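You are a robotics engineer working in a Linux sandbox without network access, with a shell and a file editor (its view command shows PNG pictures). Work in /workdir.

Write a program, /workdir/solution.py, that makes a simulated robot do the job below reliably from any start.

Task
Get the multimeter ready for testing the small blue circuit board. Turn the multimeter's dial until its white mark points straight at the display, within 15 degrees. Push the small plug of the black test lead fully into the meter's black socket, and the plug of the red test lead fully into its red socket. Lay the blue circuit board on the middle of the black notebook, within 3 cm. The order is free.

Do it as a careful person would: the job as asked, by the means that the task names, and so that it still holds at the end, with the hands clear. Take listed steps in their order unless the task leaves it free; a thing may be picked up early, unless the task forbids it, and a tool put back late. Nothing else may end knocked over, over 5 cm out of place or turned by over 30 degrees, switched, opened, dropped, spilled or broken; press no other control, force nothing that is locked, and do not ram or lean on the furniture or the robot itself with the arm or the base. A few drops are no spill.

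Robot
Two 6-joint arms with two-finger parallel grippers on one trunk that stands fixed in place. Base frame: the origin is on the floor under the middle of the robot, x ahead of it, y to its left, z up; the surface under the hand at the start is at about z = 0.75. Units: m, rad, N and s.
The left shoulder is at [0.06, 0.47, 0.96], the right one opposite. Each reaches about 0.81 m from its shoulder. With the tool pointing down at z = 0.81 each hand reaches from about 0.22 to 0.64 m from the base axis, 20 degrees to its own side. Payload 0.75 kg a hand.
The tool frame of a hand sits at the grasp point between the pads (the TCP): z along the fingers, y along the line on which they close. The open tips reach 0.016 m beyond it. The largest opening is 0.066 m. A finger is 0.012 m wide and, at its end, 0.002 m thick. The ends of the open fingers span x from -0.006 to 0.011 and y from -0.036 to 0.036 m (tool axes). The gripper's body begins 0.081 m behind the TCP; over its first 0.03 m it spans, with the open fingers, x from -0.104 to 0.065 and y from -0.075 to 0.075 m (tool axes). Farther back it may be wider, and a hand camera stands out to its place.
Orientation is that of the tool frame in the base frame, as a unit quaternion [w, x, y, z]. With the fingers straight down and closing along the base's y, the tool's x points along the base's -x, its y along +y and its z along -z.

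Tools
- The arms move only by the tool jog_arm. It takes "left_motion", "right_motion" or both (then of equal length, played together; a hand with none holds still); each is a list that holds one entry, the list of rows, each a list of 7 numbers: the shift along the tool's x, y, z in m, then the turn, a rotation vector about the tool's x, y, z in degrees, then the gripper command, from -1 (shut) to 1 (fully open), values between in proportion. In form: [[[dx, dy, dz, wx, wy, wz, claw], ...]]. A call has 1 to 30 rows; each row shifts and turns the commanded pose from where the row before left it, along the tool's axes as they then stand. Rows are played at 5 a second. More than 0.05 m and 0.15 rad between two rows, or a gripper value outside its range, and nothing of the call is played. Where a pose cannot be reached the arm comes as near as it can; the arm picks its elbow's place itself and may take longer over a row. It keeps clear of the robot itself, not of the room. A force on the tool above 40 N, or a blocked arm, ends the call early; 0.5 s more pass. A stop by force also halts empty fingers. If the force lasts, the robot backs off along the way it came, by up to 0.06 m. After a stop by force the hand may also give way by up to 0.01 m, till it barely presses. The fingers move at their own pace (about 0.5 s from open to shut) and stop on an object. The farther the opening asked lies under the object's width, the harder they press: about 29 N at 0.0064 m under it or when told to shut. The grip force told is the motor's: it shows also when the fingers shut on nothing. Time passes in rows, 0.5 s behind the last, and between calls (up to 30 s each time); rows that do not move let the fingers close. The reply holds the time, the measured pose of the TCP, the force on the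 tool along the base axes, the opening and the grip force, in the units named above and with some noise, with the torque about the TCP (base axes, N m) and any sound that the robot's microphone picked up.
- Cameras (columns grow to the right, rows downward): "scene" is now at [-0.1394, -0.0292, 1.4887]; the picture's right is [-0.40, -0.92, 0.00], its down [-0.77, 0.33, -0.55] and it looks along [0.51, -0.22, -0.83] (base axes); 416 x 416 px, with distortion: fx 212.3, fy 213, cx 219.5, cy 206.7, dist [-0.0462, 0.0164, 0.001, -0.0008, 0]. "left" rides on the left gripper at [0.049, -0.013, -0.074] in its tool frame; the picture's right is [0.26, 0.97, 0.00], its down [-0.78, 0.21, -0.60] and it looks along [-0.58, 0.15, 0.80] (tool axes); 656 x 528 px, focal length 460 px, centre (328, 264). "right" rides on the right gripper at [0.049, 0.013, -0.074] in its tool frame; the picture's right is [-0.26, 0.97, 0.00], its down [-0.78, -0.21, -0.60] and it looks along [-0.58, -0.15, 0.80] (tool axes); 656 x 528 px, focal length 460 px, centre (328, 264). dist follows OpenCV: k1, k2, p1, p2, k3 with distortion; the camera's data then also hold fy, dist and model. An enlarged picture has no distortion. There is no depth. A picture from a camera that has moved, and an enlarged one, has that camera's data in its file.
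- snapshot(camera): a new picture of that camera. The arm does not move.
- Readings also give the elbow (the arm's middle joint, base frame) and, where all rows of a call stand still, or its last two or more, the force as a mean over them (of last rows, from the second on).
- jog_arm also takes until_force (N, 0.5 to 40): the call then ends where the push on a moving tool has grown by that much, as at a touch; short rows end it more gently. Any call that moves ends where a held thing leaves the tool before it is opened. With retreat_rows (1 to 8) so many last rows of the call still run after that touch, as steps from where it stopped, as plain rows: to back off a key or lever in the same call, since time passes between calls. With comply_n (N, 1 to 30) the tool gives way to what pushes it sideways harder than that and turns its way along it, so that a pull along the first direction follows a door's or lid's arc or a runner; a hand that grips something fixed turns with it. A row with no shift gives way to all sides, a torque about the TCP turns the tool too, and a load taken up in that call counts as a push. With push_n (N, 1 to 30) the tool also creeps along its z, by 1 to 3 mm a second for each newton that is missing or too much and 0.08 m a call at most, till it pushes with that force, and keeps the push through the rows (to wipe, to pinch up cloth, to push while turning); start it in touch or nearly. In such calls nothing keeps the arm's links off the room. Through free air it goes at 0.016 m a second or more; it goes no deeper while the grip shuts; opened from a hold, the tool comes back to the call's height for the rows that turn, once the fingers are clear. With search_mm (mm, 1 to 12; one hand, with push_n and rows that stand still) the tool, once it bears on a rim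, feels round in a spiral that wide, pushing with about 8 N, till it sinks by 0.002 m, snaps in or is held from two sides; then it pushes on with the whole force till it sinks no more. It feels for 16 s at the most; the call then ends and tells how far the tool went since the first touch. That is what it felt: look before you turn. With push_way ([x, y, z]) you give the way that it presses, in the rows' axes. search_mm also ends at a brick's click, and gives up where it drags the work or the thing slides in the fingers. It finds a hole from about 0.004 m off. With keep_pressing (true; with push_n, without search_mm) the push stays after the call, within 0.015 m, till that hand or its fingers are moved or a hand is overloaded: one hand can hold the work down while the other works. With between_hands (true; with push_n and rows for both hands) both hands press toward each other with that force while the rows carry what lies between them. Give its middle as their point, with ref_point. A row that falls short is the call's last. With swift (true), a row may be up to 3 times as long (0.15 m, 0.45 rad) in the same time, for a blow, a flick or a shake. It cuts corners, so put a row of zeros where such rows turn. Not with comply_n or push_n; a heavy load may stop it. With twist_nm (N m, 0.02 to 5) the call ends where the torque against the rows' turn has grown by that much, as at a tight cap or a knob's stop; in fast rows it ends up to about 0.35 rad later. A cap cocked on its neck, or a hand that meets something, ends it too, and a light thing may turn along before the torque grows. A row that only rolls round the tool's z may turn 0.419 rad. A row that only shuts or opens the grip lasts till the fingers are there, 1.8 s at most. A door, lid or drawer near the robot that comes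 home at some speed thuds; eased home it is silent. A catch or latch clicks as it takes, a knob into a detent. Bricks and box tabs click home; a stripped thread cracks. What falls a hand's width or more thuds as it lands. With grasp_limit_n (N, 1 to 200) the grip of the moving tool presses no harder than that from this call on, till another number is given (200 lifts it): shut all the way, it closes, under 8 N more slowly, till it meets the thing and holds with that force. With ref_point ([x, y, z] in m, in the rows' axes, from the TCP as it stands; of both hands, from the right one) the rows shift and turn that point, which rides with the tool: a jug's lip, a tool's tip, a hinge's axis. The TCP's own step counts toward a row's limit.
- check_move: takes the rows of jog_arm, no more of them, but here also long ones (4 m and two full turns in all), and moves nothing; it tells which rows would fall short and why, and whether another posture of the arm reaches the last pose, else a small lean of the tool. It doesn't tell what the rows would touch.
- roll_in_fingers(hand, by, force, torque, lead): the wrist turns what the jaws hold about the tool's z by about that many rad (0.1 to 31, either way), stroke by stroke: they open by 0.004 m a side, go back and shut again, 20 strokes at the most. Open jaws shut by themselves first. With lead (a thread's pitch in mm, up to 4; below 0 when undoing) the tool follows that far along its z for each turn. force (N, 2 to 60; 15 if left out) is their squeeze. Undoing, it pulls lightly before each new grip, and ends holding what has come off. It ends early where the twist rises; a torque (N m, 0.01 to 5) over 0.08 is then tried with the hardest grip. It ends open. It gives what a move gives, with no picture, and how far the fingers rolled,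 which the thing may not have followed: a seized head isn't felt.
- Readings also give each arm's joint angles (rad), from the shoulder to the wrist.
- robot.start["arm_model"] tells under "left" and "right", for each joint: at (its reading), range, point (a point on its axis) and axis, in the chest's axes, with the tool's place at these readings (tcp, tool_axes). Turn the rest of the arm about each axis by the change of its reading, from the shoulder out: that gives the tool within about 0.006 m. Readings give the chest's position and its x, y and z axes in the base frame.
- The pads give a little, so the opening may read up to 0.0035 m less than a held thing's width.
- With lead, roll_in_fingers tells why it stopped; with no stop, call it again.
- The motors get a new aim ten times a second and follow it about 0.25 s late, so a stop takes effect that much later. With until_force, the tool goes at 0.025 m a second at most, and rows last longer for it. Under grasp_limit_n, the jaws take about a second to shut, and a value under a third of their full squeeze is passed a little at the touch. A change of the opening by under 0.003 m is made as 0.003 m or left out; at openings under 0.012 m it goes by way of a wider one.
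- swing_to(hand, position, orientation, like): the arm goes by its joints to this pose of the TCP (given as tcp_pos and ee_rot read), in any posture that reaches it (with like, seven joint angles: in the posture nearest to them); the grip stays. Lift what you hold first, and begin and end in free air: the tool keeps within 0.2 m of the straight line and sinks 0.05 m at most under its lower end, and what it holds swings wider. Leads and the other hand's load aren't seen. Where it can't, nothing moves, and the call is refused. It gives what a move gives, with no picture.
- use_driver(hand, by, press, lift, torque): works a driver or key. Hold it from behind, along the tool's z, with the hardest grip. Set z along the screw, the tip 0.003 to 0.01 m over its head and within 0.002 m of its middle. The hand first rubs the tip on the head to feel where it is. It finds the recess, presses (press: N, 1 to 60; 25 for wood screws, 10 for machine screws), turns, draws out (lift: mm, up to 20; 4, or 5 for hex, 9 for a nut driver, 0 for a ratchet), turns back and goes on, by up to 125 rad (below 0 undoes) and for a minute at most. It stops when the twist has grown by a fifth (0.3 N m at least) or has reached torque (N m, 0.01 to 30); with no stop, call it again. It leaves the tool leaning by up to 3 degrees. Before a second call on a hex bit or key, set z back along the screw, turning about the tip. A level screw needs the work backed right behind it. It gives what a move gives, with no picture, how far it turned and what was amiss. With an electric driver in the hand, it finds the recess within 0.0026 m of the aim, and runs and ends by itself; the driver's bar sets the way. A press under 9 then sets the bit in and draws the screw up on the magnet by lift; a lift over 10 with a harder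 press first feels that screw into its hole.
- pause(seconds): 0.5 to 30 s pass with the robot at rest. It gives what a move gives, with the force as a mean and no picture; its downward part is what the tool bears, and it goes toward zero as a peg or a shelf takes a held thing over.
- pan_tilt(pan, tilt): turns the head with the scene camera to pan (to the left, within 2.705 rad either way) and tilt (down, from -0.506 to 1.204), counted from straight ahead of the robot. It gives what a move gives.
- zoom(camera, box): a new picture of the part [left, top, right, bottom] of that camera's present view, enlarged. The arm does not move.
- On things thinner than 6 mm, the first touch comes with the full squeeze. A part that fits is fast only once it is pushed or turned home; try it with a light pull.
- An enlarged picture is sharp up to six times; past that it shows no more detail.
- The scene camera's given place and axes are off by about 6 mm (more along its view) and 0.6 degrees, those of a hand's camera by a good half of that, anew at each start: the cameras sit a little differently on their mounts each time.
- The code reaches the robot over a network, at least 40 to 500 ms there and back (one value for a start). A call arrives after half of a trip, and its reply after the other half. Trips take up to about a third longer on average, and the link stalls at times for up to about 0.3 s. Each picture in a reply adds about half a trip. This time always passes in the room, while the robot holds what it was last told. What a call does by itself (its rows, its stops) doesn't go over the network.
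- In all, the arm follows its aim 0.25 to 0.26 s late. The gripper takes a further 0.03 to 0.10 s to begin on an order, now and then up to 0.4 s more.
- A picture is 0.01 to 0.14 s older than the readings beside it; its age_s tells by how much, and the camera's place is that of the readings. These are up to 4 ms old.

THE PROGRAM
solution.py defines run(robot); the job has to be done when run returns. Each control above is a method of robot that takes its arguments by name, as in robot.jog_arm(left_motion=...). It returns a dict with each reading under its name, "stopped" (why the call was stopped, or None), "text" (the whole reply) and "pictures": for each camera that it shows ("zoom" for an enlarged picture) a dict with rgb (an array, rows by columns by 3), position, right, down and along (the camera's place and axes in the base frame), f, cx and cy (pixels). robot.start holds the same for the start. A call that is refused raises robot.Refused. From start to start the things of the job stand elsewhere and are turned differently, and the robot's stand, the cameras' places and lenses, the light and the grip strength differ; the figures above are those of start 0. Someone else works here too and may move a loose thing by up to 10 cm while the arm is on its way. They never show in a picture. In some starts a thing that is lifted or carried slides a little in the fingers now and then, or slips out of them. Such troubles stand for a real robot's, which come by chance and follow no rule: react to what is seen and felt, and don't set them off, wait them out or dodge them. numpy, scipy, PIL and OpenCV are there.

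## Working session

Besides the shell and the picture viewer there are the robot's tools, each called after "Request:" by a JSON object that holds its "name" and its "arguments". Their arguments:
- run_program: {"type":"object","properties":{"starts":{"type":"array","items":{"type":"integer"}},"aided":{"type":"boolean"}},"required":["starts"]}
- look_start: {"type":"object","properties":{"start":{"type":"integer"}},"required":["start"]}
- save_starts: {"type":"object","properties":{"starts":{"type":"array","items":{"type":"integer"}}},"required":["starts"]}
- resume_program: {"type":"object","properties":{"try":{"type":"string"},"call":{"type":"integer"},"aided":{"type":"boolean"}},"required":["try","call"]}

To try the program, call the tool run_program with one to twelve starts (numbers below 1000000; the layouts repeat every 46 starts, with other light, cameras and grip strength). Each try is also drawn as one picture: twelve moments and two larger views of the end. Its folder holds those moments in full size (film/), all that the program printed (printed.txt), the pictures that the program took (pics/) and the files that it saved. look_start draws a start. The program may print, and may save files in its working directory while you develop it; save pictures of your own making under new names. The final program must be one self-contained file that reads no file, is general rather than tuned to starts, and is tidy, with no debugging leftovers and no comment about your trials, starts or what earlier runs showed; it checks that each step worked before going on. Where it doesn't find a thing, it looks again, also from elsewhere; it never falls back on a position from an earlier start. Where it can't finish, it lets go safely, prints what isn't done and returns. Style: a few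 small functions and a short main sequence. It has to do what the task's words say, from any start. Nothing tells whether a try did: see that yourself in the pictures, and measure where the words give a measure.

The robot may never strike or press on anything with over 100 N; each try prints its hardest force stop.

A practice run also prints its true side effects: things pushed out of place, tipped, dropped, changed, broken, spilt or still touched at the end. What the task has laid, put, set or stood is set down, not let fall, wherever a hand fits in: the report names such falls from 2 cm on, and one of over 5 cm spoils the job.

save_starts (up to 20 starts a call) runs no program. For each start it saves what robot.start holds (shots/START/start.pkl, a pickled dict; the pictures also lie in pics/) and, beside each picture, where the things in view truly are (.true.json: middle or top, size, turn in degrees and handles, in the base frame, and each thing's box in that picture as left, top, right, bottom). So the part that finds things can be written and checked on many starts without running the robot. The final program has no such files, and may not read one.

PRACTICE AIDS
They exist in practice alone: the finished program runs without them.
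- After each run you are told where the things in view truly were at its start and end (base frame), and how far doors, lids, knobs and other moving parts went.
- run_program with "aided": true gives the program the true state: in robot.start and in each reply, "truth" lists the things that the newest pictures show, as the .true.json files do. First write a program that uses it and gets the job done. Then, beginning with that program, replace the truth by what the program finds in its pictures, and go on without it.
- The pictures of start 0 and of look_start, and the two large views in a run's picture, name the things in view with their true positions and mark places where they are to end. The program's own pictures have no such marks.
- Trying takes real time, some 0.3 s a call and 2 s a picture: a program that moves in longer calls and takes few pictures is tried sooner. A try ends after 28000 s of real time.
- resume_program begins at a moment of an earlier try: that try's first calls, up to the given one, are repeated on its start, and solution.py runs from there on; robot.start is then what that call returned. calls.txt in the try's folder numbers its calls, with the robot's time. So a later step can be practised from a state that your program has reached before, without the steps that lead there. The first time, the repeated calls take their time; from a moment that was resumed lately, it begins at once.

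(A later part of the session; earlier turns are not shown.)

```bash
cd /workdir && cat mk.sh && wc -l dev/*.py && cat dev/arm.py dev/main.py
```

```text
#!/bin/bash
cd /workdir/dev; cat geo.py dbg.py meter.py shape.py plug.py held.py arm.py bench.py dial.py board.py lead.py "$@" > ../solution.py; python3 -m py_compile ../solution.py
   318 dev/arm.py
    93 dev/arm0.py
   163 dev/arm1.py
   199 dev/arm2.py
    34 dev/base.py
   186 dev/bench.py
   167 dev/board.py
    16 dev/dbg.py
    44 dev/dial.py
    22 dev/e10.py
    15 dev/e11.py
    43 dev/e12.py
    16 dev/e13.py
     6 dev/e14.py
     9 dev/e15.py
    15 dev/e16.py
    17 dev/e17.py
    25 dev/e18.py
    30 dev/e19.py
    28 dev/e2.py
    16 dev/e20.py
    25 dev/e21.py
     8 dev/e22.py
    31 dev/e23.py
    24 dev/e3.py
    32 dev/e4.py
    83 dev/e5.py
    31 dev/e6.py
    25 dev/e7.py
    15 dev/e8.py
    23 dev/e9.py
   130 dev/geo.py
    84 dev/held.py
    23 dev/kin.py
   297 dev/lead.py
    40 dev/main.py
   146 dev/meter.py
    20 dev/off.py
    59 dev/plug.py
    46 dev/plug0.py
    97 dev/shape.py
    34 dev/xlib.py
  2735 total


JOINTS = [0, 1, 3, 4, 5, 6]
OPENING = 66 * MM
REACH = 0.59
TIP = np.array([2.8, 0.0, 16.0]) * MM
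WRIST = np.array([0.0, 0.0, -0.2])
WIGGLE = np.array([0, 0, 0, 0, 0, 0.025])
SAG = np.array([0, -11, 2, 0, -4, -5]) * 0.001
FRICTION = np.array([2, 19.5, 4.5, 0, 0, 0]) * 0.001
STIFFNESS = np.array([43, 265, 227, 10, 37, 10.4])
HAND = np.vstack([grid((-0.104, 0.065, 9), (-0.075, 0.075, 8), (-0.081, -0.16, 3)),
                  grid((0.03, 0.07, 3), (-0.03, 0.03, 3), (-0.058, 0, 1))])


def gap(points, blocks):
    """How near points come to any of the blocks (pose, half sizes); below zero inside one."""
    beyond = np.array([abs(apply(inverse(block), points)) - half for block, half in blocks])
    return np.min(norm(np.maximum(beyond, 0)) + np.minimum(beyond.max(-1), 0))


class Arm:
    """One arm. `aim` holds its commanded joint angles, `q` the measured ones; with `offsets`
    added these give `pose`, where the tool truly is."""

    def __init__(self, robot, name):
        self.robot, self.name = robot, name
        model = robot.start["arm_model"][name]
        chest = frame(robot.start["chest position"], np.transpose(robot.start["chest axes"]))
        self.zero = np.array(model["at"])[JOINTS]
        self.limits = np.array(model["range"])[JOINTS]
        self.points = apply(chest, np.array(model["point"])[JOINTS])
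        axes = np.array(model["axis"])[JOINTS] @ chest[:3, :3].T
        self.axes = axes / norm(axes)[:, None]
        self.tool = chest @ frame(model["tcp"], Rotation.from_matrix(np.transpose(model["tool_axes"])).as_matrix())
        self.shoulder, self.sense = self.points[1], np.sign(self.axes[0, 2])
        self.offsets, self.mount, self.calibrated = np.zeros(6), np.zeros(3), False
        self.sag = SAG.copy()
        self.claw, self.gripped_at, self.snapped = 1.0, None, False
        self.read(robot.start)
        self.aim = self.q
        self.lens = View(robot.start["pictures"][name])
        self.lens.pose = inverse(self.forward(self.q)[0]) @ self.lens.pose

    def read(self, reply):
        w, x, y, z = reply[self.name + "_ee_rot"]
        self.q = np.array(reply[self.name + "_joint angles"])[JOINTS]
        self.refine(frame(reply[self.name + "_tcp_pos"], Rotation.from_quat([x, y, z, w]).as_matrix()))
        self.width = reply[self.name + "_width"]
        for sound in re.findall(r"\b(snap|pop)\b", reply.get("text", "")):
            self.snapped = sound == "snap"
        self.reply = reply
        trace("HEARD", [l for l in reply.get("text", "").split("\n") if "heard" in l]) if "heard" in reply.get("text", "") else 0
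        self.force = np.array(reply[self.name + "_ft_force"])  # dbg

    def refine(self, told):
        """Brings the measured joint angles into line with a reading of the tool's pose."""
        pose, jacobian = self.forward(self.q)
        weights = np.array([4, 4, 4, 0.7, 0.7, 0.7]) * 3
        system = np.vstack([jacobian * weights[:, None], np.eye(6)])
        self.q = self.q + np.linalg.lstsq(system, np.r_[step_to(pose, told) * weights, np.zeros(6)], rcond=None)[0]

    def forward(self, q):
        """The tool's pose at these joint angles, and the Jacobian in the tool's axes."""
        pose, axes, points = np.eye(4), [], []
        for axis, point, angle in zip(self.axes, self.points, q - self.zero):
            axes.append(pose[:3, :3] @ axis)
            points.append(apply(pose, point))
            rotation = cv2.Rodrigues(axis * angle)[0]
            pose = pose @ frame(point - rotation @ point, rotation)
        pose = pose @ self.tool
        shifts = np.cross(axes, pose[:3, 3] - points)
        return pose, np.hstack([shifts @ pose[:3, :3], np.array(axes) @ pose[:3, :3]]).T

    def pose_at(self, q):
        return self.forward(q + self.offsets)[0]

    @property
    def pose(self):
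        return self.pose_at(self.q)

    @property
    def fingers(self):
        return [apply(self.pose, part) for part in finger_parts(self.width)]

    def bearing(self, point):
        out = point - self.shoulder
        return np.degrees(np.arctan2(out[1], out[0]))

    def slack(self, pose):
        """How much farther out the wrist could be."""
        return REACH - norm(apply(pose, WRIST) - self.shoulder)

    def strain(self, pose):
        """A cost for working with a stretched arm."""
        return max(1 - self.slack(pose) / 0.08, 0) ** 2

    def joints_for(self, goal, near=None):
        """Elbow-up joint readings for a pose, or None where it is out of reach."""
        if self.slack(goal) < -6 * MM:
            return None
        bearing = self.bearing(apply(goal, WRIST))
        q = np.radians([bearing * self.sense, 30, 70, 0, 75, wrap(bearing + 180 - heading(goal)) * self.sense])
        q = q if near is None else near + self.offsets
        for _ in range(30):
            pose, jacobian = self.forward(q)
            miss = step_to(pose, goal)
            if norm(miss) < 1e-5:
                q = q - self.offsets
                inside = (q > self.limits[:, 0] + 0.03) & (q < self.limits[:, 1] - 0.03)
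                return q if inside.all() and q[4] > 0.25 else None
            q = q + np.clip(np.linalg.solve(jacobian, miss), -0.3, 0.3)
        return None

    def reaches(self, pose, blocks, room=0.012):
        return self.slack(pose) > 0 and self.clearance(pose, blocks) > room and self.joints_for(pose) is not None

    def clearance(self, pose, blocks):
        """How near the hand's body and the forearm come to a block."""
        spread = grid((-0.04, 0.04, 2), (-0.04, 0.04, 2), (-0.04, 0, 1))
        forearm = np.linspace(apply(pose, WRIST), self.shoulder + 0.15 * UP, 12)[:, None] + spread
        return gap(np.vstack([apply(pose, HAND), *forearm]), blocks)

    def play(self, aims):
        """Sends joint angles as rows of steps, and tells whether all were played."""
        rows = []
        for aim in aims:
            step = step_to(self.forward(self.aim)[0], self.forward(aim)[0])
            for part in np.linspace(self.aim, aim, int(max(norm(step[:3]) / 0.04, norm(step[3:]) / 0.135)) + 2)[1:]:
                step = step_to(self.forward(self.aim)[0], self.forward(part)[0])
                rows.append([*step[:3].tolist(), *np.degrees(step[3:]).tolist(), float(self.claw)])
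                self.aim = part
        for first in range(0, len(rows), 30):
            self.read(self.robot.jog_arm(**{self.name + "_motion": [rows[first:first + 30]]}))
            note("jog", arm=self.name, aim=self.aim, q=self.q, force=self.force, torque=self.reply[self.name + "_ft_torque"], sag=self.sag.copy(), J=self.forward(self.q), line=len(LOG))
            if self.reply["stopped"]:
                trace("STOP", self.name, self.force, round(self.slack(self.pose), 3), self.reply["stopped"])
                self.aim = self.q
                return False
        return True

    def move(self, aims):
        """A stop is trouble, except near the end with a stretched arm, whose friction reads as a force."""
        if not self.play(aims):
            short = norm(self.pose[:3, 3] - self.pose_at(aims[-1])[:3, 3])
            if "force" not in self.reply["stopped"] or self.slack(self.pose) > 0.07 or short > 0.03:
                raise Trouble(f"the {self.name} arm was stopped: {self.reply['stopped']}")

    def solve(self, goal, near=None):
        q = self.joints_for(goal, near)
        if q is None:
            raise Trouble(f"a place is out of the {self.name} arm's reach")
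        return q

    def between(self, start, end):
        """Joint angles from one set to another, with the tool on a straight line where it can be."""
        places = np.linspace(self.pose_at(start)[:3, 3], self.pose_at(end)[:3, 3], 11)
        path = np.linspace(start, end, 11)
        straight = [self.joints_for(frame(place, self.pose_at(q)[:3, :3]), q) for q, place in zip(path, places)]
        return list(path if any(q is None for q in straight) else straight)[1:]

    def lifted(self, q, height):
        """Joint angles with the tool raised to a height: straight up, or else by the shoulder alone."""
        pose = self.pose_at(q)
        rise = max(height - pose[2, 3], 0)
        straight = self.joints_for(raised(pose, rise), q)
        return q - np.eye(6)[1] * rise / norm((pose[:3, 3] - self.shoulder)[:2]) if straight is None else straight

    def follow(self, path, pace=1.0):
        """Runs along a path through free air and comes to rest."""
        path = np.vstack([self.aim, path + self.sag])
        poses = [self.forward(q)[0] for q in path]
        steps = np.array([step_to(a, b) for a, b in zip(poses, poses[1:])])
        lengths = np.max([norm(steps[:, :3]) / 0.035, norm(steps[:, 3:]) / 0.13,
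                          abs(np.diff(path, axis=0)[:, :3]).max(1) / 0.07], 0)
        stations = np.r_[0, np.cumsum(lengths)] / pace
        rows = np.linspace(0, stations[-1], int(stations[-1]) + 2)[1:]
        self.move([*np.column_stack([np.interp(rows, stations, angles) for angles in path.T]), *[path[-1]] * 3])
        if np.any(abs(self.aim - self.q - SAG) > FRICTION + 0.03):
            with suppress(self.robot.Refused):
                self.swing(path[-1] - self.sag + SAG)
        self.sag[3:] = (self.aim - self.q)[3:]

    def swing(self, aim):
        """Commands joint angles outright, for where the sum of the steps has strayed from `aim`."""
        pose, lead = self.forward(aim)[0], self.aim - self.q
        orientation = np.roll(Rotation.from_matrix(pose[:3, :3]).as_quat(), 1)
        self.read(self.robot.swing_to(hand=self.name, position=pose[:3, 3].tolist(), orientation=orientation.tolist(),
                                      like=np.insert(aim, 2, 0).tolist()))
        self.aim, self.sag = self.q if self.reply["stopped"] else aim, SAG.copy()
        trace("SWING", self.name, np.round(lead * 1e3), np.round((self.aim - self.q) * 1e3), self.reply["stopped"])

    def travel(self, goal, blocks, pace=1.0):
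        """Goes to a pose by the lowest way that keeps the hand and what it holds off the blocks."""
        end, below = self.solve(goal), np.vstack([finger_edges(self.width), TIP + [0, 0, 0.01]])
        for height in DESK + np.array([0.06, 0.09, 0.13, 0.2]):
            up, over = self.lifted(self.q, height), self.lifted(end, height)
            across = self.between(up, over)
            poses = [self.pose_at(q) for q in across[:-1]]
            if min(min(self.clearance(pose, blocks), gap(apply(pose, below), blocks)) for pose in poses) > 12 * MM:
                break
        trace("  travel", self.name, round(height, 2), show(goal))
        self.follow(self.between(self.q, up) + across + self.between(over, end), pace)

    def rise(self, height):
        self.follow(self.between(self.q, self.lifted(self.q, self.pose[2, 3] + height + 8 * MM)), 0.4)

    def turn_joints(self, change):
        """A short exact move, in which each sticky joint's command leads it by its friction. The last
        rows roll the tool to and fro, as the motors take no notice of a very small step."""
        before, jacobian = self.q, self.forward(self.q)[1]
        lead = self.aim - self.q
        edge = self.sag + FRICTION * np.sign(change)
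        start = self.q + np.where((abs(lead - edge) > FRICTION / 3) & (change != 0), edge, lead)
        aims = np.linspace(start, start + change, int(norm(jacobian[:3] @ change) / 0.008) + 2)
        self.move([*aims, aims[-1] + WIGGLE, aims[-1]])
        moved = (self.q - before) * np.sign(change) > 0.002
        self.sag += 0.5 * moved * np.clip(self.aim - self.q - edge, -0.005, 0.005)
        self.sag[3:] = (self.aim - self.q)[3:]

    def glide(self, goal):
        self.turn_joints(self.solve(goal, self.q) - self.q)
        trace("   glide", np.round((apply(self.pose, TIP) - apply(goal, TIP)) * 1e3, 1), np.round((self.aim - self.q) * 1e3, 1))

    def nudge(self, point, target):
        """Brings a point of the tool to a target near by, with the shoulder and the smooth wrist joints."""
        miss = target - apply(self.pose, point)
        joints = [1, 3, 4] if abs(miss[2]) > 0.7 * MM else [3, 4]
        rates = np.array([apply(self.pose_at(self.q + 0.001 * np.eye(6)[k]), point) - apply(self.pose, point) for k in joints])
        self.turn_joints(np.linalg.lstsq(rates.T / 0.001, miss, rcond=None)[0] @ np.eye(6)[joints])
        trace("   nudge", np.round(miss * 1e3, 1), np.round((apply(self.pose, point) - target) * 1e3, 1), np.round((self.aim - self.q) * 1e3, 1))

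    def settle(self, goal, tolerance=MM, point=TIP):
        if norm(step_to(self.pose, goal) / [0.008, 0.008, 0.008, 0.04, 0.04, 0.04]) > 1:
            self.glide(goal)
        for _ in range(4):
            if norm((apply(self.pose, point) - apply(goal, point)) * [1, 1, 0.5]) < tolerance:
                break
            self.nudge(point, apply(goal, point))

    def press(self, point, force, aims):
        """Plays joint angles with so much added that a point of the tool pushes with a force."""
        pose, jacobian = self.forward(self.q)
        force = force @ pose[:3, :3]
        return self.play(aims + np.r_[force, np.cross(point, force)] @ jacobian / STIFFNESS)

    def grip(self, width):
        self.claw = np.clip(2 * width / OPENING - 1, -1, 1)
        self.gripped_at, self.snapped = self.pose, False
        self.play([self.aim] * 3)

    def expect(self, least, most, thing):
        """Makes sure that the shut fingers hold something of a thing's width."""
        if not least < self.width < most:
            self.play([self.aim] * 5)
        if not least < self.width < most:
            raise Trouble(f"{thing} is not in the fingers")

    def release(self, width):
        """Opens to a width, draws the fingers up and clear, and opens them fully."""
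        self.grip(width)
        with suppress(Trouble):
            self.glide(backed(self.pose, 0.014))
        self.rise(0.016)
        self.grip(OPENING)

    def look(self, point=None, zoom=1.0):
        """A picture from the hand's camera, whole or enlarged round a point."""
        if point is None:
            picture = spy(self.robot.snapshot(camera=self.name))["pictures"][self.name]
        else:
            half = self.lens.size / zoom / 2
            middle = self.lens.project(apply(inverse(self.pose), point) - self.mount)
            middle = np.clip(middle, half, self.lens.size - half)
            corners = np.int32([*(middle - half), *(middle + half)]).tolist()
            picture = spy(self.robot.zoom(camera=self.name, box=corners))["pictures"]["zoom"]
        view = View(picture)
        self.refine(view.pose @ inverse(self.lens.pose))
        view.pose = self.pose @ frame(self.mount) @ self.lens.pose
        return view

    def viewpoints(self, target, blocks, distance, slant=28):
        """Reachable poses that show a target between the open fingertips, the steepest first."""
        ray = turn("y", -slant)[:3, 2] - [0, 9 * self.lens.pose[1, 3], 0]
        found = []
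        for lean, spin in product((-20, -5, 10, 25), (0, 55, -55, 110, -110)):
            axes = frame(target) @ downward(self.bearing(target), lean) @ turn("z", spin)
            for stretch in (1, 1.3, 1.6):
                pose = axes @ frame(-self.lens.pose[:3, 3] - ray * distance * stretch)
                if gap(apply(pose, np.vstack(finger_parts(OPENING))), blocks) > 0.03 and self.reaches(pose, blocks, 0.03):
                    found.append((axes[2, :3] @ ray + 0.001 * abs(spin) + self.strain(pose) / 5 + (stretch - 1) / 5, pose))
                    break
        return [pose for flatness, pose in sorted(found, key=lambda entry: entry[0]) if flatness < -0.4]

    def fit_mount(self, views):
        """Finds the camera's shift on its mount from the open fingertips in several pictures."""
        bright = np.log(np.max([view.rgb.mean(-1) for view in views], 0) + 25)
        tips = [np.vstack([part[:4], (part[:4] + part[4:]) / 2]) for part in finger_parts(OPENING)]
        roots = [np.vstack([0.55 * part[:4] + 0.45 * part[4:], part[4:]]) for part in finger_parts(OPENING)]
        fits = [fit_outline(self.lens, -bright, frame(start), tips, [0.01] * 3 + [0.001] * 3,
                            np.array([6, 4, 2, 1, 1]) * MM, roots)
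                for start in np.array([[0, 0, 0], [0, -4, 0], [0, 4, 0], [-4, 0, 0], [4, 0, 0]]) * MM]
        self.mount = -max(fits, key=lambda fit: fit[1])[0][:3, 3]
        trace("mount", self.name, np.round(self.mount * 1e3, 1), np.round([f[1] for f in fits], 2))

    def fit_offsets(self, sights, meter):
        """Fits the joints' offsets so that all sights (q, meter from the camera's mount) show one
        level meter near the given one. Gives that meter."""
        def misses(x):
            pose = meter @ level([*x[6:8], 0], np.degrees(x[8]))
            steps = [step_to(pose, self.forward(q + x[:6])[0] @ frame(self.mount) @ seen) for q, seen in sights]
            prior = x / [0.03, 0.01, 0.015, 0.05, 0.05, 0.05, 0.008, 0.008, 1]
            return np.r_[np.ravel(np.divide(steps, [0.7 * MM] * 3 + [0.006] * 3)), prior]

        fit = least_squares(misses, np.r_[self.offsets, np.zeros(3)], loss="soft_l1", f_scale=2, x_scale=0.01)
        trace("offsets", np.round(fit.x * 1e3, 1), np.round(abs(fit.fun[:-9]).reshape(-1, 6).max(1), 1))
        self.offsets = fit.x[:6]
        return meter @ level([*fit.x[6:8], 0], np.degrees(fit.x[8])), abs(fit.fun).max()


def attempt(bench, step, *details):
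    """The result of a step. After trouble of any kind there is none: the hands let go safely."""
    try:
        if bench.in_doubt:
            bench.find_meter()
        return step(bench, *details)
    except Exception as trouble:
        print(f"Trouble: {trouble}.")
        trace("TROUBLE", trouble, "" if isinstance(trouble, Trouble) else "BUG " + __import__("traceback").format_exc())
        bench.let_go()
        return None


def persist(bench, step, *details):
    """Repeats a step till it sees its work done, and tells whether it did."""
    for bench.tries in range(8):
        if attempt(bench, step, *details):
            return True
    return False


def run(robot):
    bench = Bench(robot)
    persist(bench, turn_dial)
    persist(bench, lay_board)
    colours = sorted(SOCKETS, key=lambda colour: attempt(bench, precedence, colour) or 1)
    steps = {f"the {colour} plug": (plug_in, colour) for colour in colours}
    steps |= {"the blue board": (lay_board,), "the dial": (turn_dial,)}
    for _ in range(2):
        grips = [arm.gripped_at for arm in bench.arms]
        left = [name for name, step in steps.items() if not persist(bench, *step)]
        if all(arm.gripped_at is grip for arm, grip in zip(bench.arms, grips)):
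            break
    for arm in bench.arms:
        with suppress(Trouble):
            bench.park(arm)
    print("Not done: " + ", ".join(left) + "." if left else "All done.")
    print('\n'.join(l[:60] for l in LOG if l.startswith(('PLAN r','PLAN bl','PUSH','STOP','LYING','BLIND','SWING')))[:600])  # dbg
```

```bash
cd /workdir && cat dev/lead.py
```

```text
AWAY = {"red": 90, "black": -90}


def roll_of(plug):
    return np.degrees(np.arctan2(plug[2, 1], plug[2, 2]))


def lies(plug):
    return abs(roll_of(plug)) > 55


def as_gripped(plug):
    """The pose into which the shutting fingers roll the plug: upright, or leaning off the robot's plate
    where that is near. One that lies is left on its side, to be set up by a turn of the hand."""
    roll, pivot = roll_of(plug), frame(NECK if lies(plug) else 7 * MM * UP)
    lean = np.interp(plug[0, 3] - PLATE_EDGE, [0.02, 0.06], [20, 0]) * plug[1, 0]
    if lies(plug):
        return plug @ pivot @ turn("x", 90 * np.sign(roll) - roll) @ inverse(pivot)
    return raised(plug @ pivot @ turn("x", lean - roll) @ inverse(pivot), -4 * MM * abs(plug[2, 1]))


def opening_for(plug):
    return 16 * MM if lies(plug) or plug[2, 3] > COVER else 24 * MM


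def plug_grips(bench, plug):
    """Costs, arms and tool poses in the plug's frame for taking it across its lead: by its
    body, or where it lies by its sleeve."""
    for arm, flip, tilt in product(bench.arms, (180, 0), (12, 22, 2, -10, 32, -22)):
        grip = frame(6.5 * MM * UP) @ downward(flip, tilt) @ frame(-TIP)
        if lies(plug):
            grip = frame(NECK + [0.012, 0, 0]) @ turn("x", -roll_of(plug)) @ pinch(-5 * MM * UP, flip, tilt)
        pose = plug @ grip
        room = gap(apply(pose, finger_edges(opening_for(plug))), bench.blocks[1:])
        if room > (2 - bench.tries) * MM and all(arm.reaches(backed(pose, way), bench.blocks) for way in (0, 0.033)):
            yield abs(tilt - 12) / 40 + flip / 900 + max(1 - room / 0.01, 0) + arm.strain(pose), arm, grip


def carry_cost(bench, arm, plug, place, grip):
    """The cost of taking a plug to a place: least where its lead runs back the way it came."""
    pose = place @ grip
    if not (arm.reaches(pose, bench.blocks, -8 * MM if lies(plug) else 0.012) and arm.reaches(raised(pose, 0.025), bench.blocks)):
        return np.inf
    change = np.degrees(arm.joints_for(pose) - arm.solve(plug @ grip)) * arm.sense
    turned = change[0] - change[5] + wrap(heading(place) - heading(plug) - change[0] + change[5])
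    trail = apply(inverse(plug), place[:3, 3]) - [0.06, 0, 0]
    return ((turned - np.degrees(np.arctan2(-trail[1], -trail[0]))) / 120) ** 2 + 2 * arm.strain(pose)


def room_beside(other, pose):
    """How near the fingers at a pose come to a seated plug, both in the meter's frame."""
    tips = apply(pose, np.vstack([finger_edges(width) for width in (8 * MM, 14 * MM)]))
    spine = apply(other, np.linspace([0, 0, 0], [18 * MM, 0, 0], 7))
    return norm((tips[tips[:, 2] < 17 * MM, None] - spine)[..., :2]).min(initial=1) - 4.5 * MM


def plug_plans(bench, colour, plug):
    """Costs, arms, grips and places in the meter's frame for taking the plug to its socket."""
    for (cost, arm, grip), swing in product(plug_grips(bench, plug), range(-90, 91, 15)):
        place = level(SOCKETS[colour], AWAY[colour] + swing)
        room = min([room_beside(other, place @ grip) for other in bench.seated.values()], default=1)
        if room > 0:
            patches = bench.in_sight(arm, bench.meter @ raised(place, 8 * MM) @ grip)
            cost += (swing / 150) ** 2 + max(1 - room / (4 * MM), 0) + max(1 - patches / 20, 0)
            yield cost + carry_cost(bench, arm, plug, bench.meter @ place, grip), arm, grip, place


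def stopovers(bench, arm, colour, plug, grip):
    """Costs and poses on the bare desk where the plug can be stood and gripped anew. For one that lay,
    the hand leans sideways and as low as its body allows."""
    target = plug[:3, 3] if lies(plug) else (apply(bench.meter, SOCKETS[colour]) + [0.3, 0, DESK]) / 2
    stance = frame(0.04 * UP) @ turn("x", roll_of(plug) - 72 * np.sign(roll_of(plug))) if lies(plug) else np.eye(4)
    for place in sorted(bench.free_places(0.02), key=lambda place: norm(place - target))[:56:7]:
        cost, yaw = min((carry_cost(bench, arm, plug, level(place, yaw) @ stance, grip), yaw) for yaw in range(0, 360, 30))
        if cost < np.inf:
            onward = min((plan[0] for plan in plug_plans(bench, colour, level(place, yaw))), default=np.inf)
            yield 2 * cost + min(onward, 10) + 3 * norm(place - target), level(place, yaw) @ stance


def see_plug(arm, colour, guesses, reach):
    """The pose of a plug that is like one of the guesses, and its score. The guesses come in groups;
    the next one is tried where something like a plug shows, but not quite."""
    middle = apply(guesses[0][0], NECK)
    view = arm.look(middle, norm(apply(arm.pose, arm.lens.pose[:3, 3]) - middle) / (0.03 + 1.5 * reach))
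    found = []
    for group in guesses:
        score, plug = search_plug(view, colour, group, reach, arm.fingers)
        found.append((score - 0.25 * (abs(roll_of(plug)) > 20), plug))
        trace("see plug", colour, round(score, 2), show(plug), round(roll_of(plug)))
        if score > 1.3:
            break
    score, plug = max(found, key=lambda entry: entry[0])
    keep("plug", view, P=plug, tool=arm.pose, width=arm.width, colour=colour)
    return score, plug


def see_held(arm, held, parts=PLUG + [PIN]):
    """The plug's pose in the fingers, from the last one."""
    arm.expect(4.5 * MM, 11 * MM, "the plug")
    view = arm.look(apply(arm.pose, TIP), 2.6)
    near = [arm.fingers[int(arm.lens.pose[1, 3] > 0)]]
    fits, guess = [], arm.pose @ held
    for slid in np.array([0, 1.5, -1.5, 4, -4]) * MM:
        score, plug = fit_plug(view, guess @ frame(slid * UP), parts, near, [0.0015, 0.0007, 0.002, 0.02, 0.1, 0.1])
        fits.append((score - 50 * norm(plug[:3, 3] - guess[:3, 3]), plug))
        if len(fits) >= 3 and max(fit[0] for fit in fits) > 1.1:
            break
    score, plug = max(fits, key=lambda fit: fit[0])
    trace("see held", round(score, 2), np.round(step_to(arm.pose @ held, plug) * [1e3, 1e3, 1e3, 57, 57, 57], 1), arm.width)
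    keep("held", view, P=plug, tool=arm.pose, width=arm.width, guess=arm.pose @ held)
    held = inverse(arm.pose) @ plug
    axis, side = held[:3, 2] * [1, 0, 1] / norm(held[::2, 2]), [0, np.sign(held[1, 1]), 0]
    return frame(held[:3, 3], np.column_stack([np.cross(side, axis), side, axis]))


def plug_guesses(bench, colour):
    """Where the plug has been, whatever is like it and could be gripped, and the multimeter's face."""
    yield from reversed(bench.haunts[colour])
    for view, hiders in bench.views():
        for score, guess in sorted(plug_likenesses(view, colour, hiders), key=lambda entry: -entry[0])[:3]:
            trace("guess", round(score, 2), show(guess))
            if score > 0.6 - 0.06 * bench.tries and any(any(plug_grips(bench, guess @ turned)) for turned in yawed(60, 180)):
                yield guess[:3, 3]
        if bench.haunts[colour]:
            yield from apply(bench.meter, grid((0.012, -0.012, 2), (-0.036, 0.044, 3), (0, 0, 1)))


def find_plug(bench, colour):
    """Looks from near by at wherever the plug may be, till it sees it standing, leaning or lying."""
    tried = [np.zeros(3)]
    for guess in plug_guesses(bench, colour):
        if norm(tried - guess).min() > 0.012:
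            tried.append(guess)
            arm = bench.face(guess, 0.15, 22)
            if guess[2] > COVER:
                bench.see_meter(arm)
            score, plug = see_plug(arm, colour, stances(guess), 0.035 if bench.tries else 0.025)
            if score > 0.85 and gap(apply(plug, NECK), bench.blocks[1:4]) > 0:
                bench.haunts[colour].append(np.r_[plug[:2, 3], guess[2]])
                return plug
    raise Trouble(f"the {colour} plug was not found")


def grip_plug(bench, arm, colour, plug, grip):
    """Shuts the fingers on the plug; gives its pose in them."""
    bench.take(arm)
    arm.travel(backed(as_gripped(plug) @ grip, 0.033), bench.blocks)
    arm.grip(opening_for(plug))
    for height, reach in [(0.013, 0.02), (0, 0.004)]:
        neck = frame(apply(plug, NECK))
        score, seen = see_plug(arm, colour, [[neck @ turn("z", yaw) @ inverse(neck) @ plug for yaw in (-12, -4, 4, 12)]], reach)
        if score < 0.6 or lies(seen) != lies(plug):
            raise Trouble(f"the {colour} plug is not where it was seen")
        plug = seen
        arm.settle(backed(as_gripped(plug) @ grip, height), 1.4 * MM)
    held = inverse(arm.pose) @ as_gripped(plug)
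    held[1, 3] *= lies(plug)
    arm.grip(0)
    tell(arm, "plug shut")
    arm.expect(4.5 * MM, 11 * MM, "the plug")
    return held


def stand_plug(bench, arm, place, held):
    arm.travel(raised(place, 0.02) @ inverse(held), bench.blocks, 0.7)
    arm.settle(raised(place, 0.006) @ inverse(held), 2 * MM)
    arm.glide(raised(place, -MM) @ inverse(held))
    tell(arm, "plug stood")
    keep("stood", arm.look(apply(arm.pose, TIP), 2))
    arm.release(16 * MM)
    keep("stood", arm.look())


def push_home(arm, base, socket, most):
    """Presses the held plug down, ever harder and against its drift, till it snaps in or is felt to miss."""
    rest, offs = np.array([arm.aim] * 2), []
    for force in range(6, most + 1, 4):
        drift = np.sum(np.subtract(offs, offs[:1]).reshape(-1, 3), 0) * [1, 1, 0]
        pressed = arm.snapped or arm.press(base, -force * UP - 1500 * drift, rest)
        offs.append(apply(arm.pose, base) - socket)
        trace("  press", force, np.round(offs[-1] * 1e3, 1), arm.force, arm.snapped)
        if force == 6: keep("touch", arm.look(apply(arm.pose, TIP), 2.6), tool=arm.pose, width=arm.width); keep("touchm", arm.look()); note("touch", off=offs[-1], base=base)  # dbg
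        beside = len(offs) > 1 and offs[0][2] < 0 and norm(offs[0][:2]) > 1.5 * MM
        if arm.snapped or not pressed or beside or offs[-1][2] < -3 * MM or norm(offs[-1][:2]) > 5 * MM:
            break
    trace("PUSH", arm.name, round(arm.slack(arm.pose), 3), force, arm.snapped)
    arm.play(rest)


def lookouts(bench, arm, pose):
    """Costs and poses near a given one, and turned like it, from which the multimeter shows well."""
    for shift in grid((-0.045, 0.045, 7), (-0.045, 0.045, 7), (0, 0, 1)):
        if arm.reaches(frame(shift) @ pose, bench.blocks, 0.006):
            yield 4 * norm(shift) + max(1 - bench.in_sight(arm, frame(shift) @ pose) / 32, 0), frame(shift) @ pose


def seat_plug(bench, arm, colour, place, held):
    """Brings the held plug over its socket and pushes it in. Gives its last pose in the fingers."""
    def over(height, shift=0.0):
        return bench.meter @ place @ frame([shift, 0, height]) @ inverse(held)

    arm.travel(*cheapest(lookouts(bench, arm, over(0.028)), "the socket is out of reach"), bench.blocks, 0.7)
    held = see_held(arm, held)
    bench.see_meter(arm)
    arm.glide(over(0.024))
    for shift, most in [(0, 34), (0, 34), (MM, 34), (-MM, 34), (0, 46)]:
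        seen = False
        for height in (11 * MM, 6 * MM):
            arm.settle(over(height), 1.5 * MM, held[:3, 3])
            held = see_held(arm, held) if height > 0.01 else see_held(arm, held, PLUG)
            seen |= bench.glimpse_meter(arm)
            off = step_to(bench.meter @ place, arm.pose @ held)
            trace("  over", np.round(off * [1e3, 1e3, 1e3, 57, 57, 57], 1))
            note("over", colour=colour, place=place, meter=bench.meter, plug=arm.pose @ held)
            arm.snapped |= norm(off[:3]) < 1.5 * MM
            tip = apply(inverse(held), TIP)
            if arm.snapped:
                break
            if not (abs(tip[0]) < 5 * MM and 3 * MM < tip[2] < 12 * MM and arm.reaches(over(0), bench.blocks, 0.004)):
                return held
        else:
            trace("BLIND") if not seen else 0
            arm.settle(over(3.5 * MM, shift), 0.5 * MM, held[:3, 3])
            arm.nudge(held[:3, 3], apply(over(1.0 * MM, shift), held[:3, 3]))
            push_home(arm, held[:3, 3], apply(over(0, shift), held[:3, 3]), most)
        if arm.snapped:
            bench.seated[colour] = place
            with suppress(Trouble): held = see_held(arm, held, PLUG); bench.glimpse_meter(arm); note("in", colour=colour, place=place, meter=bench.meter, plug=arm.pose @ held)  # dbg
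            arm.release(14 * MM)
            break
    return held


def plug_is_in(bench, colour):
    """Whether the plug is seen to stand in its socket as it was pushed in."""
    for choice in range(3):
        arm = bench.face(apply(bench.meter, [0, -0.02, 0]), 0.16, 22, choice=choice)
        bench.see_meter(arm)
        place = bench.meter @ bench.seated[colour]
        view = arm.look(apply(place, [0, 0, 8 * MM]), 3.5)
        score, plug = fit_plug(view, place, PLUG, arm.fingers, [0.0001, 0.0001, 0.0002, 0.005, 0.005, 0.1])
        trace("SEATED", colour, round(score, 2), np.round(step_to(place, plug) * [1e3, 1e3, 1e3, 57, 57, 57], 1))
        keep("seated", view, P=plug, tool=arm.pose, width=arm.width)
        if score > 0.8:
            return True
    return False


def precedence(bench, colour):
    """Least for the plug to be taken first: one near its socket, where the other lead would come to lie
    on it, or near the desk's edge, where the other lead could sweep it off."""
    plug = find_plug(bench, colour)[:3, 3]
    return norm(plug - apply(bench.meter, SOCKETS[colour])) - 4 * max(PLATE_EDGE + 0.06 - plug[0], 0)


def press_again(bench, colour, plug):
    """Presses home a plug that stands in its socket."""
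    arm, grip = cheapest(plug_grips(bench, plug), f"the {colour} plug is out of reach")
    trace("PLAN again", colour)
    base = grip_plug(bench, arm, colour, plug, grip)[:3, 3]
    bench.seated[colour] = level(SOCKETS[colour], heading(inverse(bench.meter) @ plug))
    push_home(arm, base, apply(arm.pose, base) - 2 * MM * UP, 42)
    arm.release(14 * MM)


def carry_plug(bench, colour, seen):
    """Takes the plug to its socket, or else stands it at a better place."""
    plug = as_gripped(seen)
    plans = [] if lies(plug) else [plan for plan in plug_plans(bench, colour, plug) if plan[0] < 3 + bench.tries]
    grips = [(*grip, None) for grip in plug_grips(bench, plug)]
    arm, grip, place = cheapest(plans or grips, f"the {colour} plug is out of reach")
    trace("PLAN", colour, round(min(p[0] for p in plans or grips), 2), arm.name, "flip", round(heading(grip) + 180) % 360, "tilt", round(-np.degrees(np.arcsin(grip[2, 0]))), "swing", "LYING" if lies(plug) else None if place is None else round(wrap(heading(place) - AWAY[colour])))
    held = grip_plug(bench, arm, colour, seen, grip)
    try:
        arm.rise(0.025)
        held = held if lies(plug) else see_held(arm, held)
        if place is not None:
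            held = seat_plug(bench, arm, colour, place, held)
        if colour not in bench.seated:
            stopover, = cheapest(stopovers(bench, arm, colour, arm.gripped_at @ held, inverse(held)), "there is no room for a plug")
            trace("STOPOVER", show(stopover))
            stand_plug(bench, arm, stopover, held)
    finally:
        bench.haunts[colour].append(bench.ground(apply(arm.pose, TIP)))


def plug_in(bench, colour):
    """True where the plug is seen home in its socket; else does the next thing to get it there."""
    if colour in bench.seated and plug_is_in(bench, colour):
        return True
    plug = find_plug(bench, colour)
    bench.seated.pop(colour, None)
    in_socket = norm((plug[:3, 3] - apply(bench.meter, SOCKETS[colour])) * [1, 1, 0.2]) < 2.5 * MM
    (press_again if in_socket else carry_plug)(bench, colour, plug)
    return False
```

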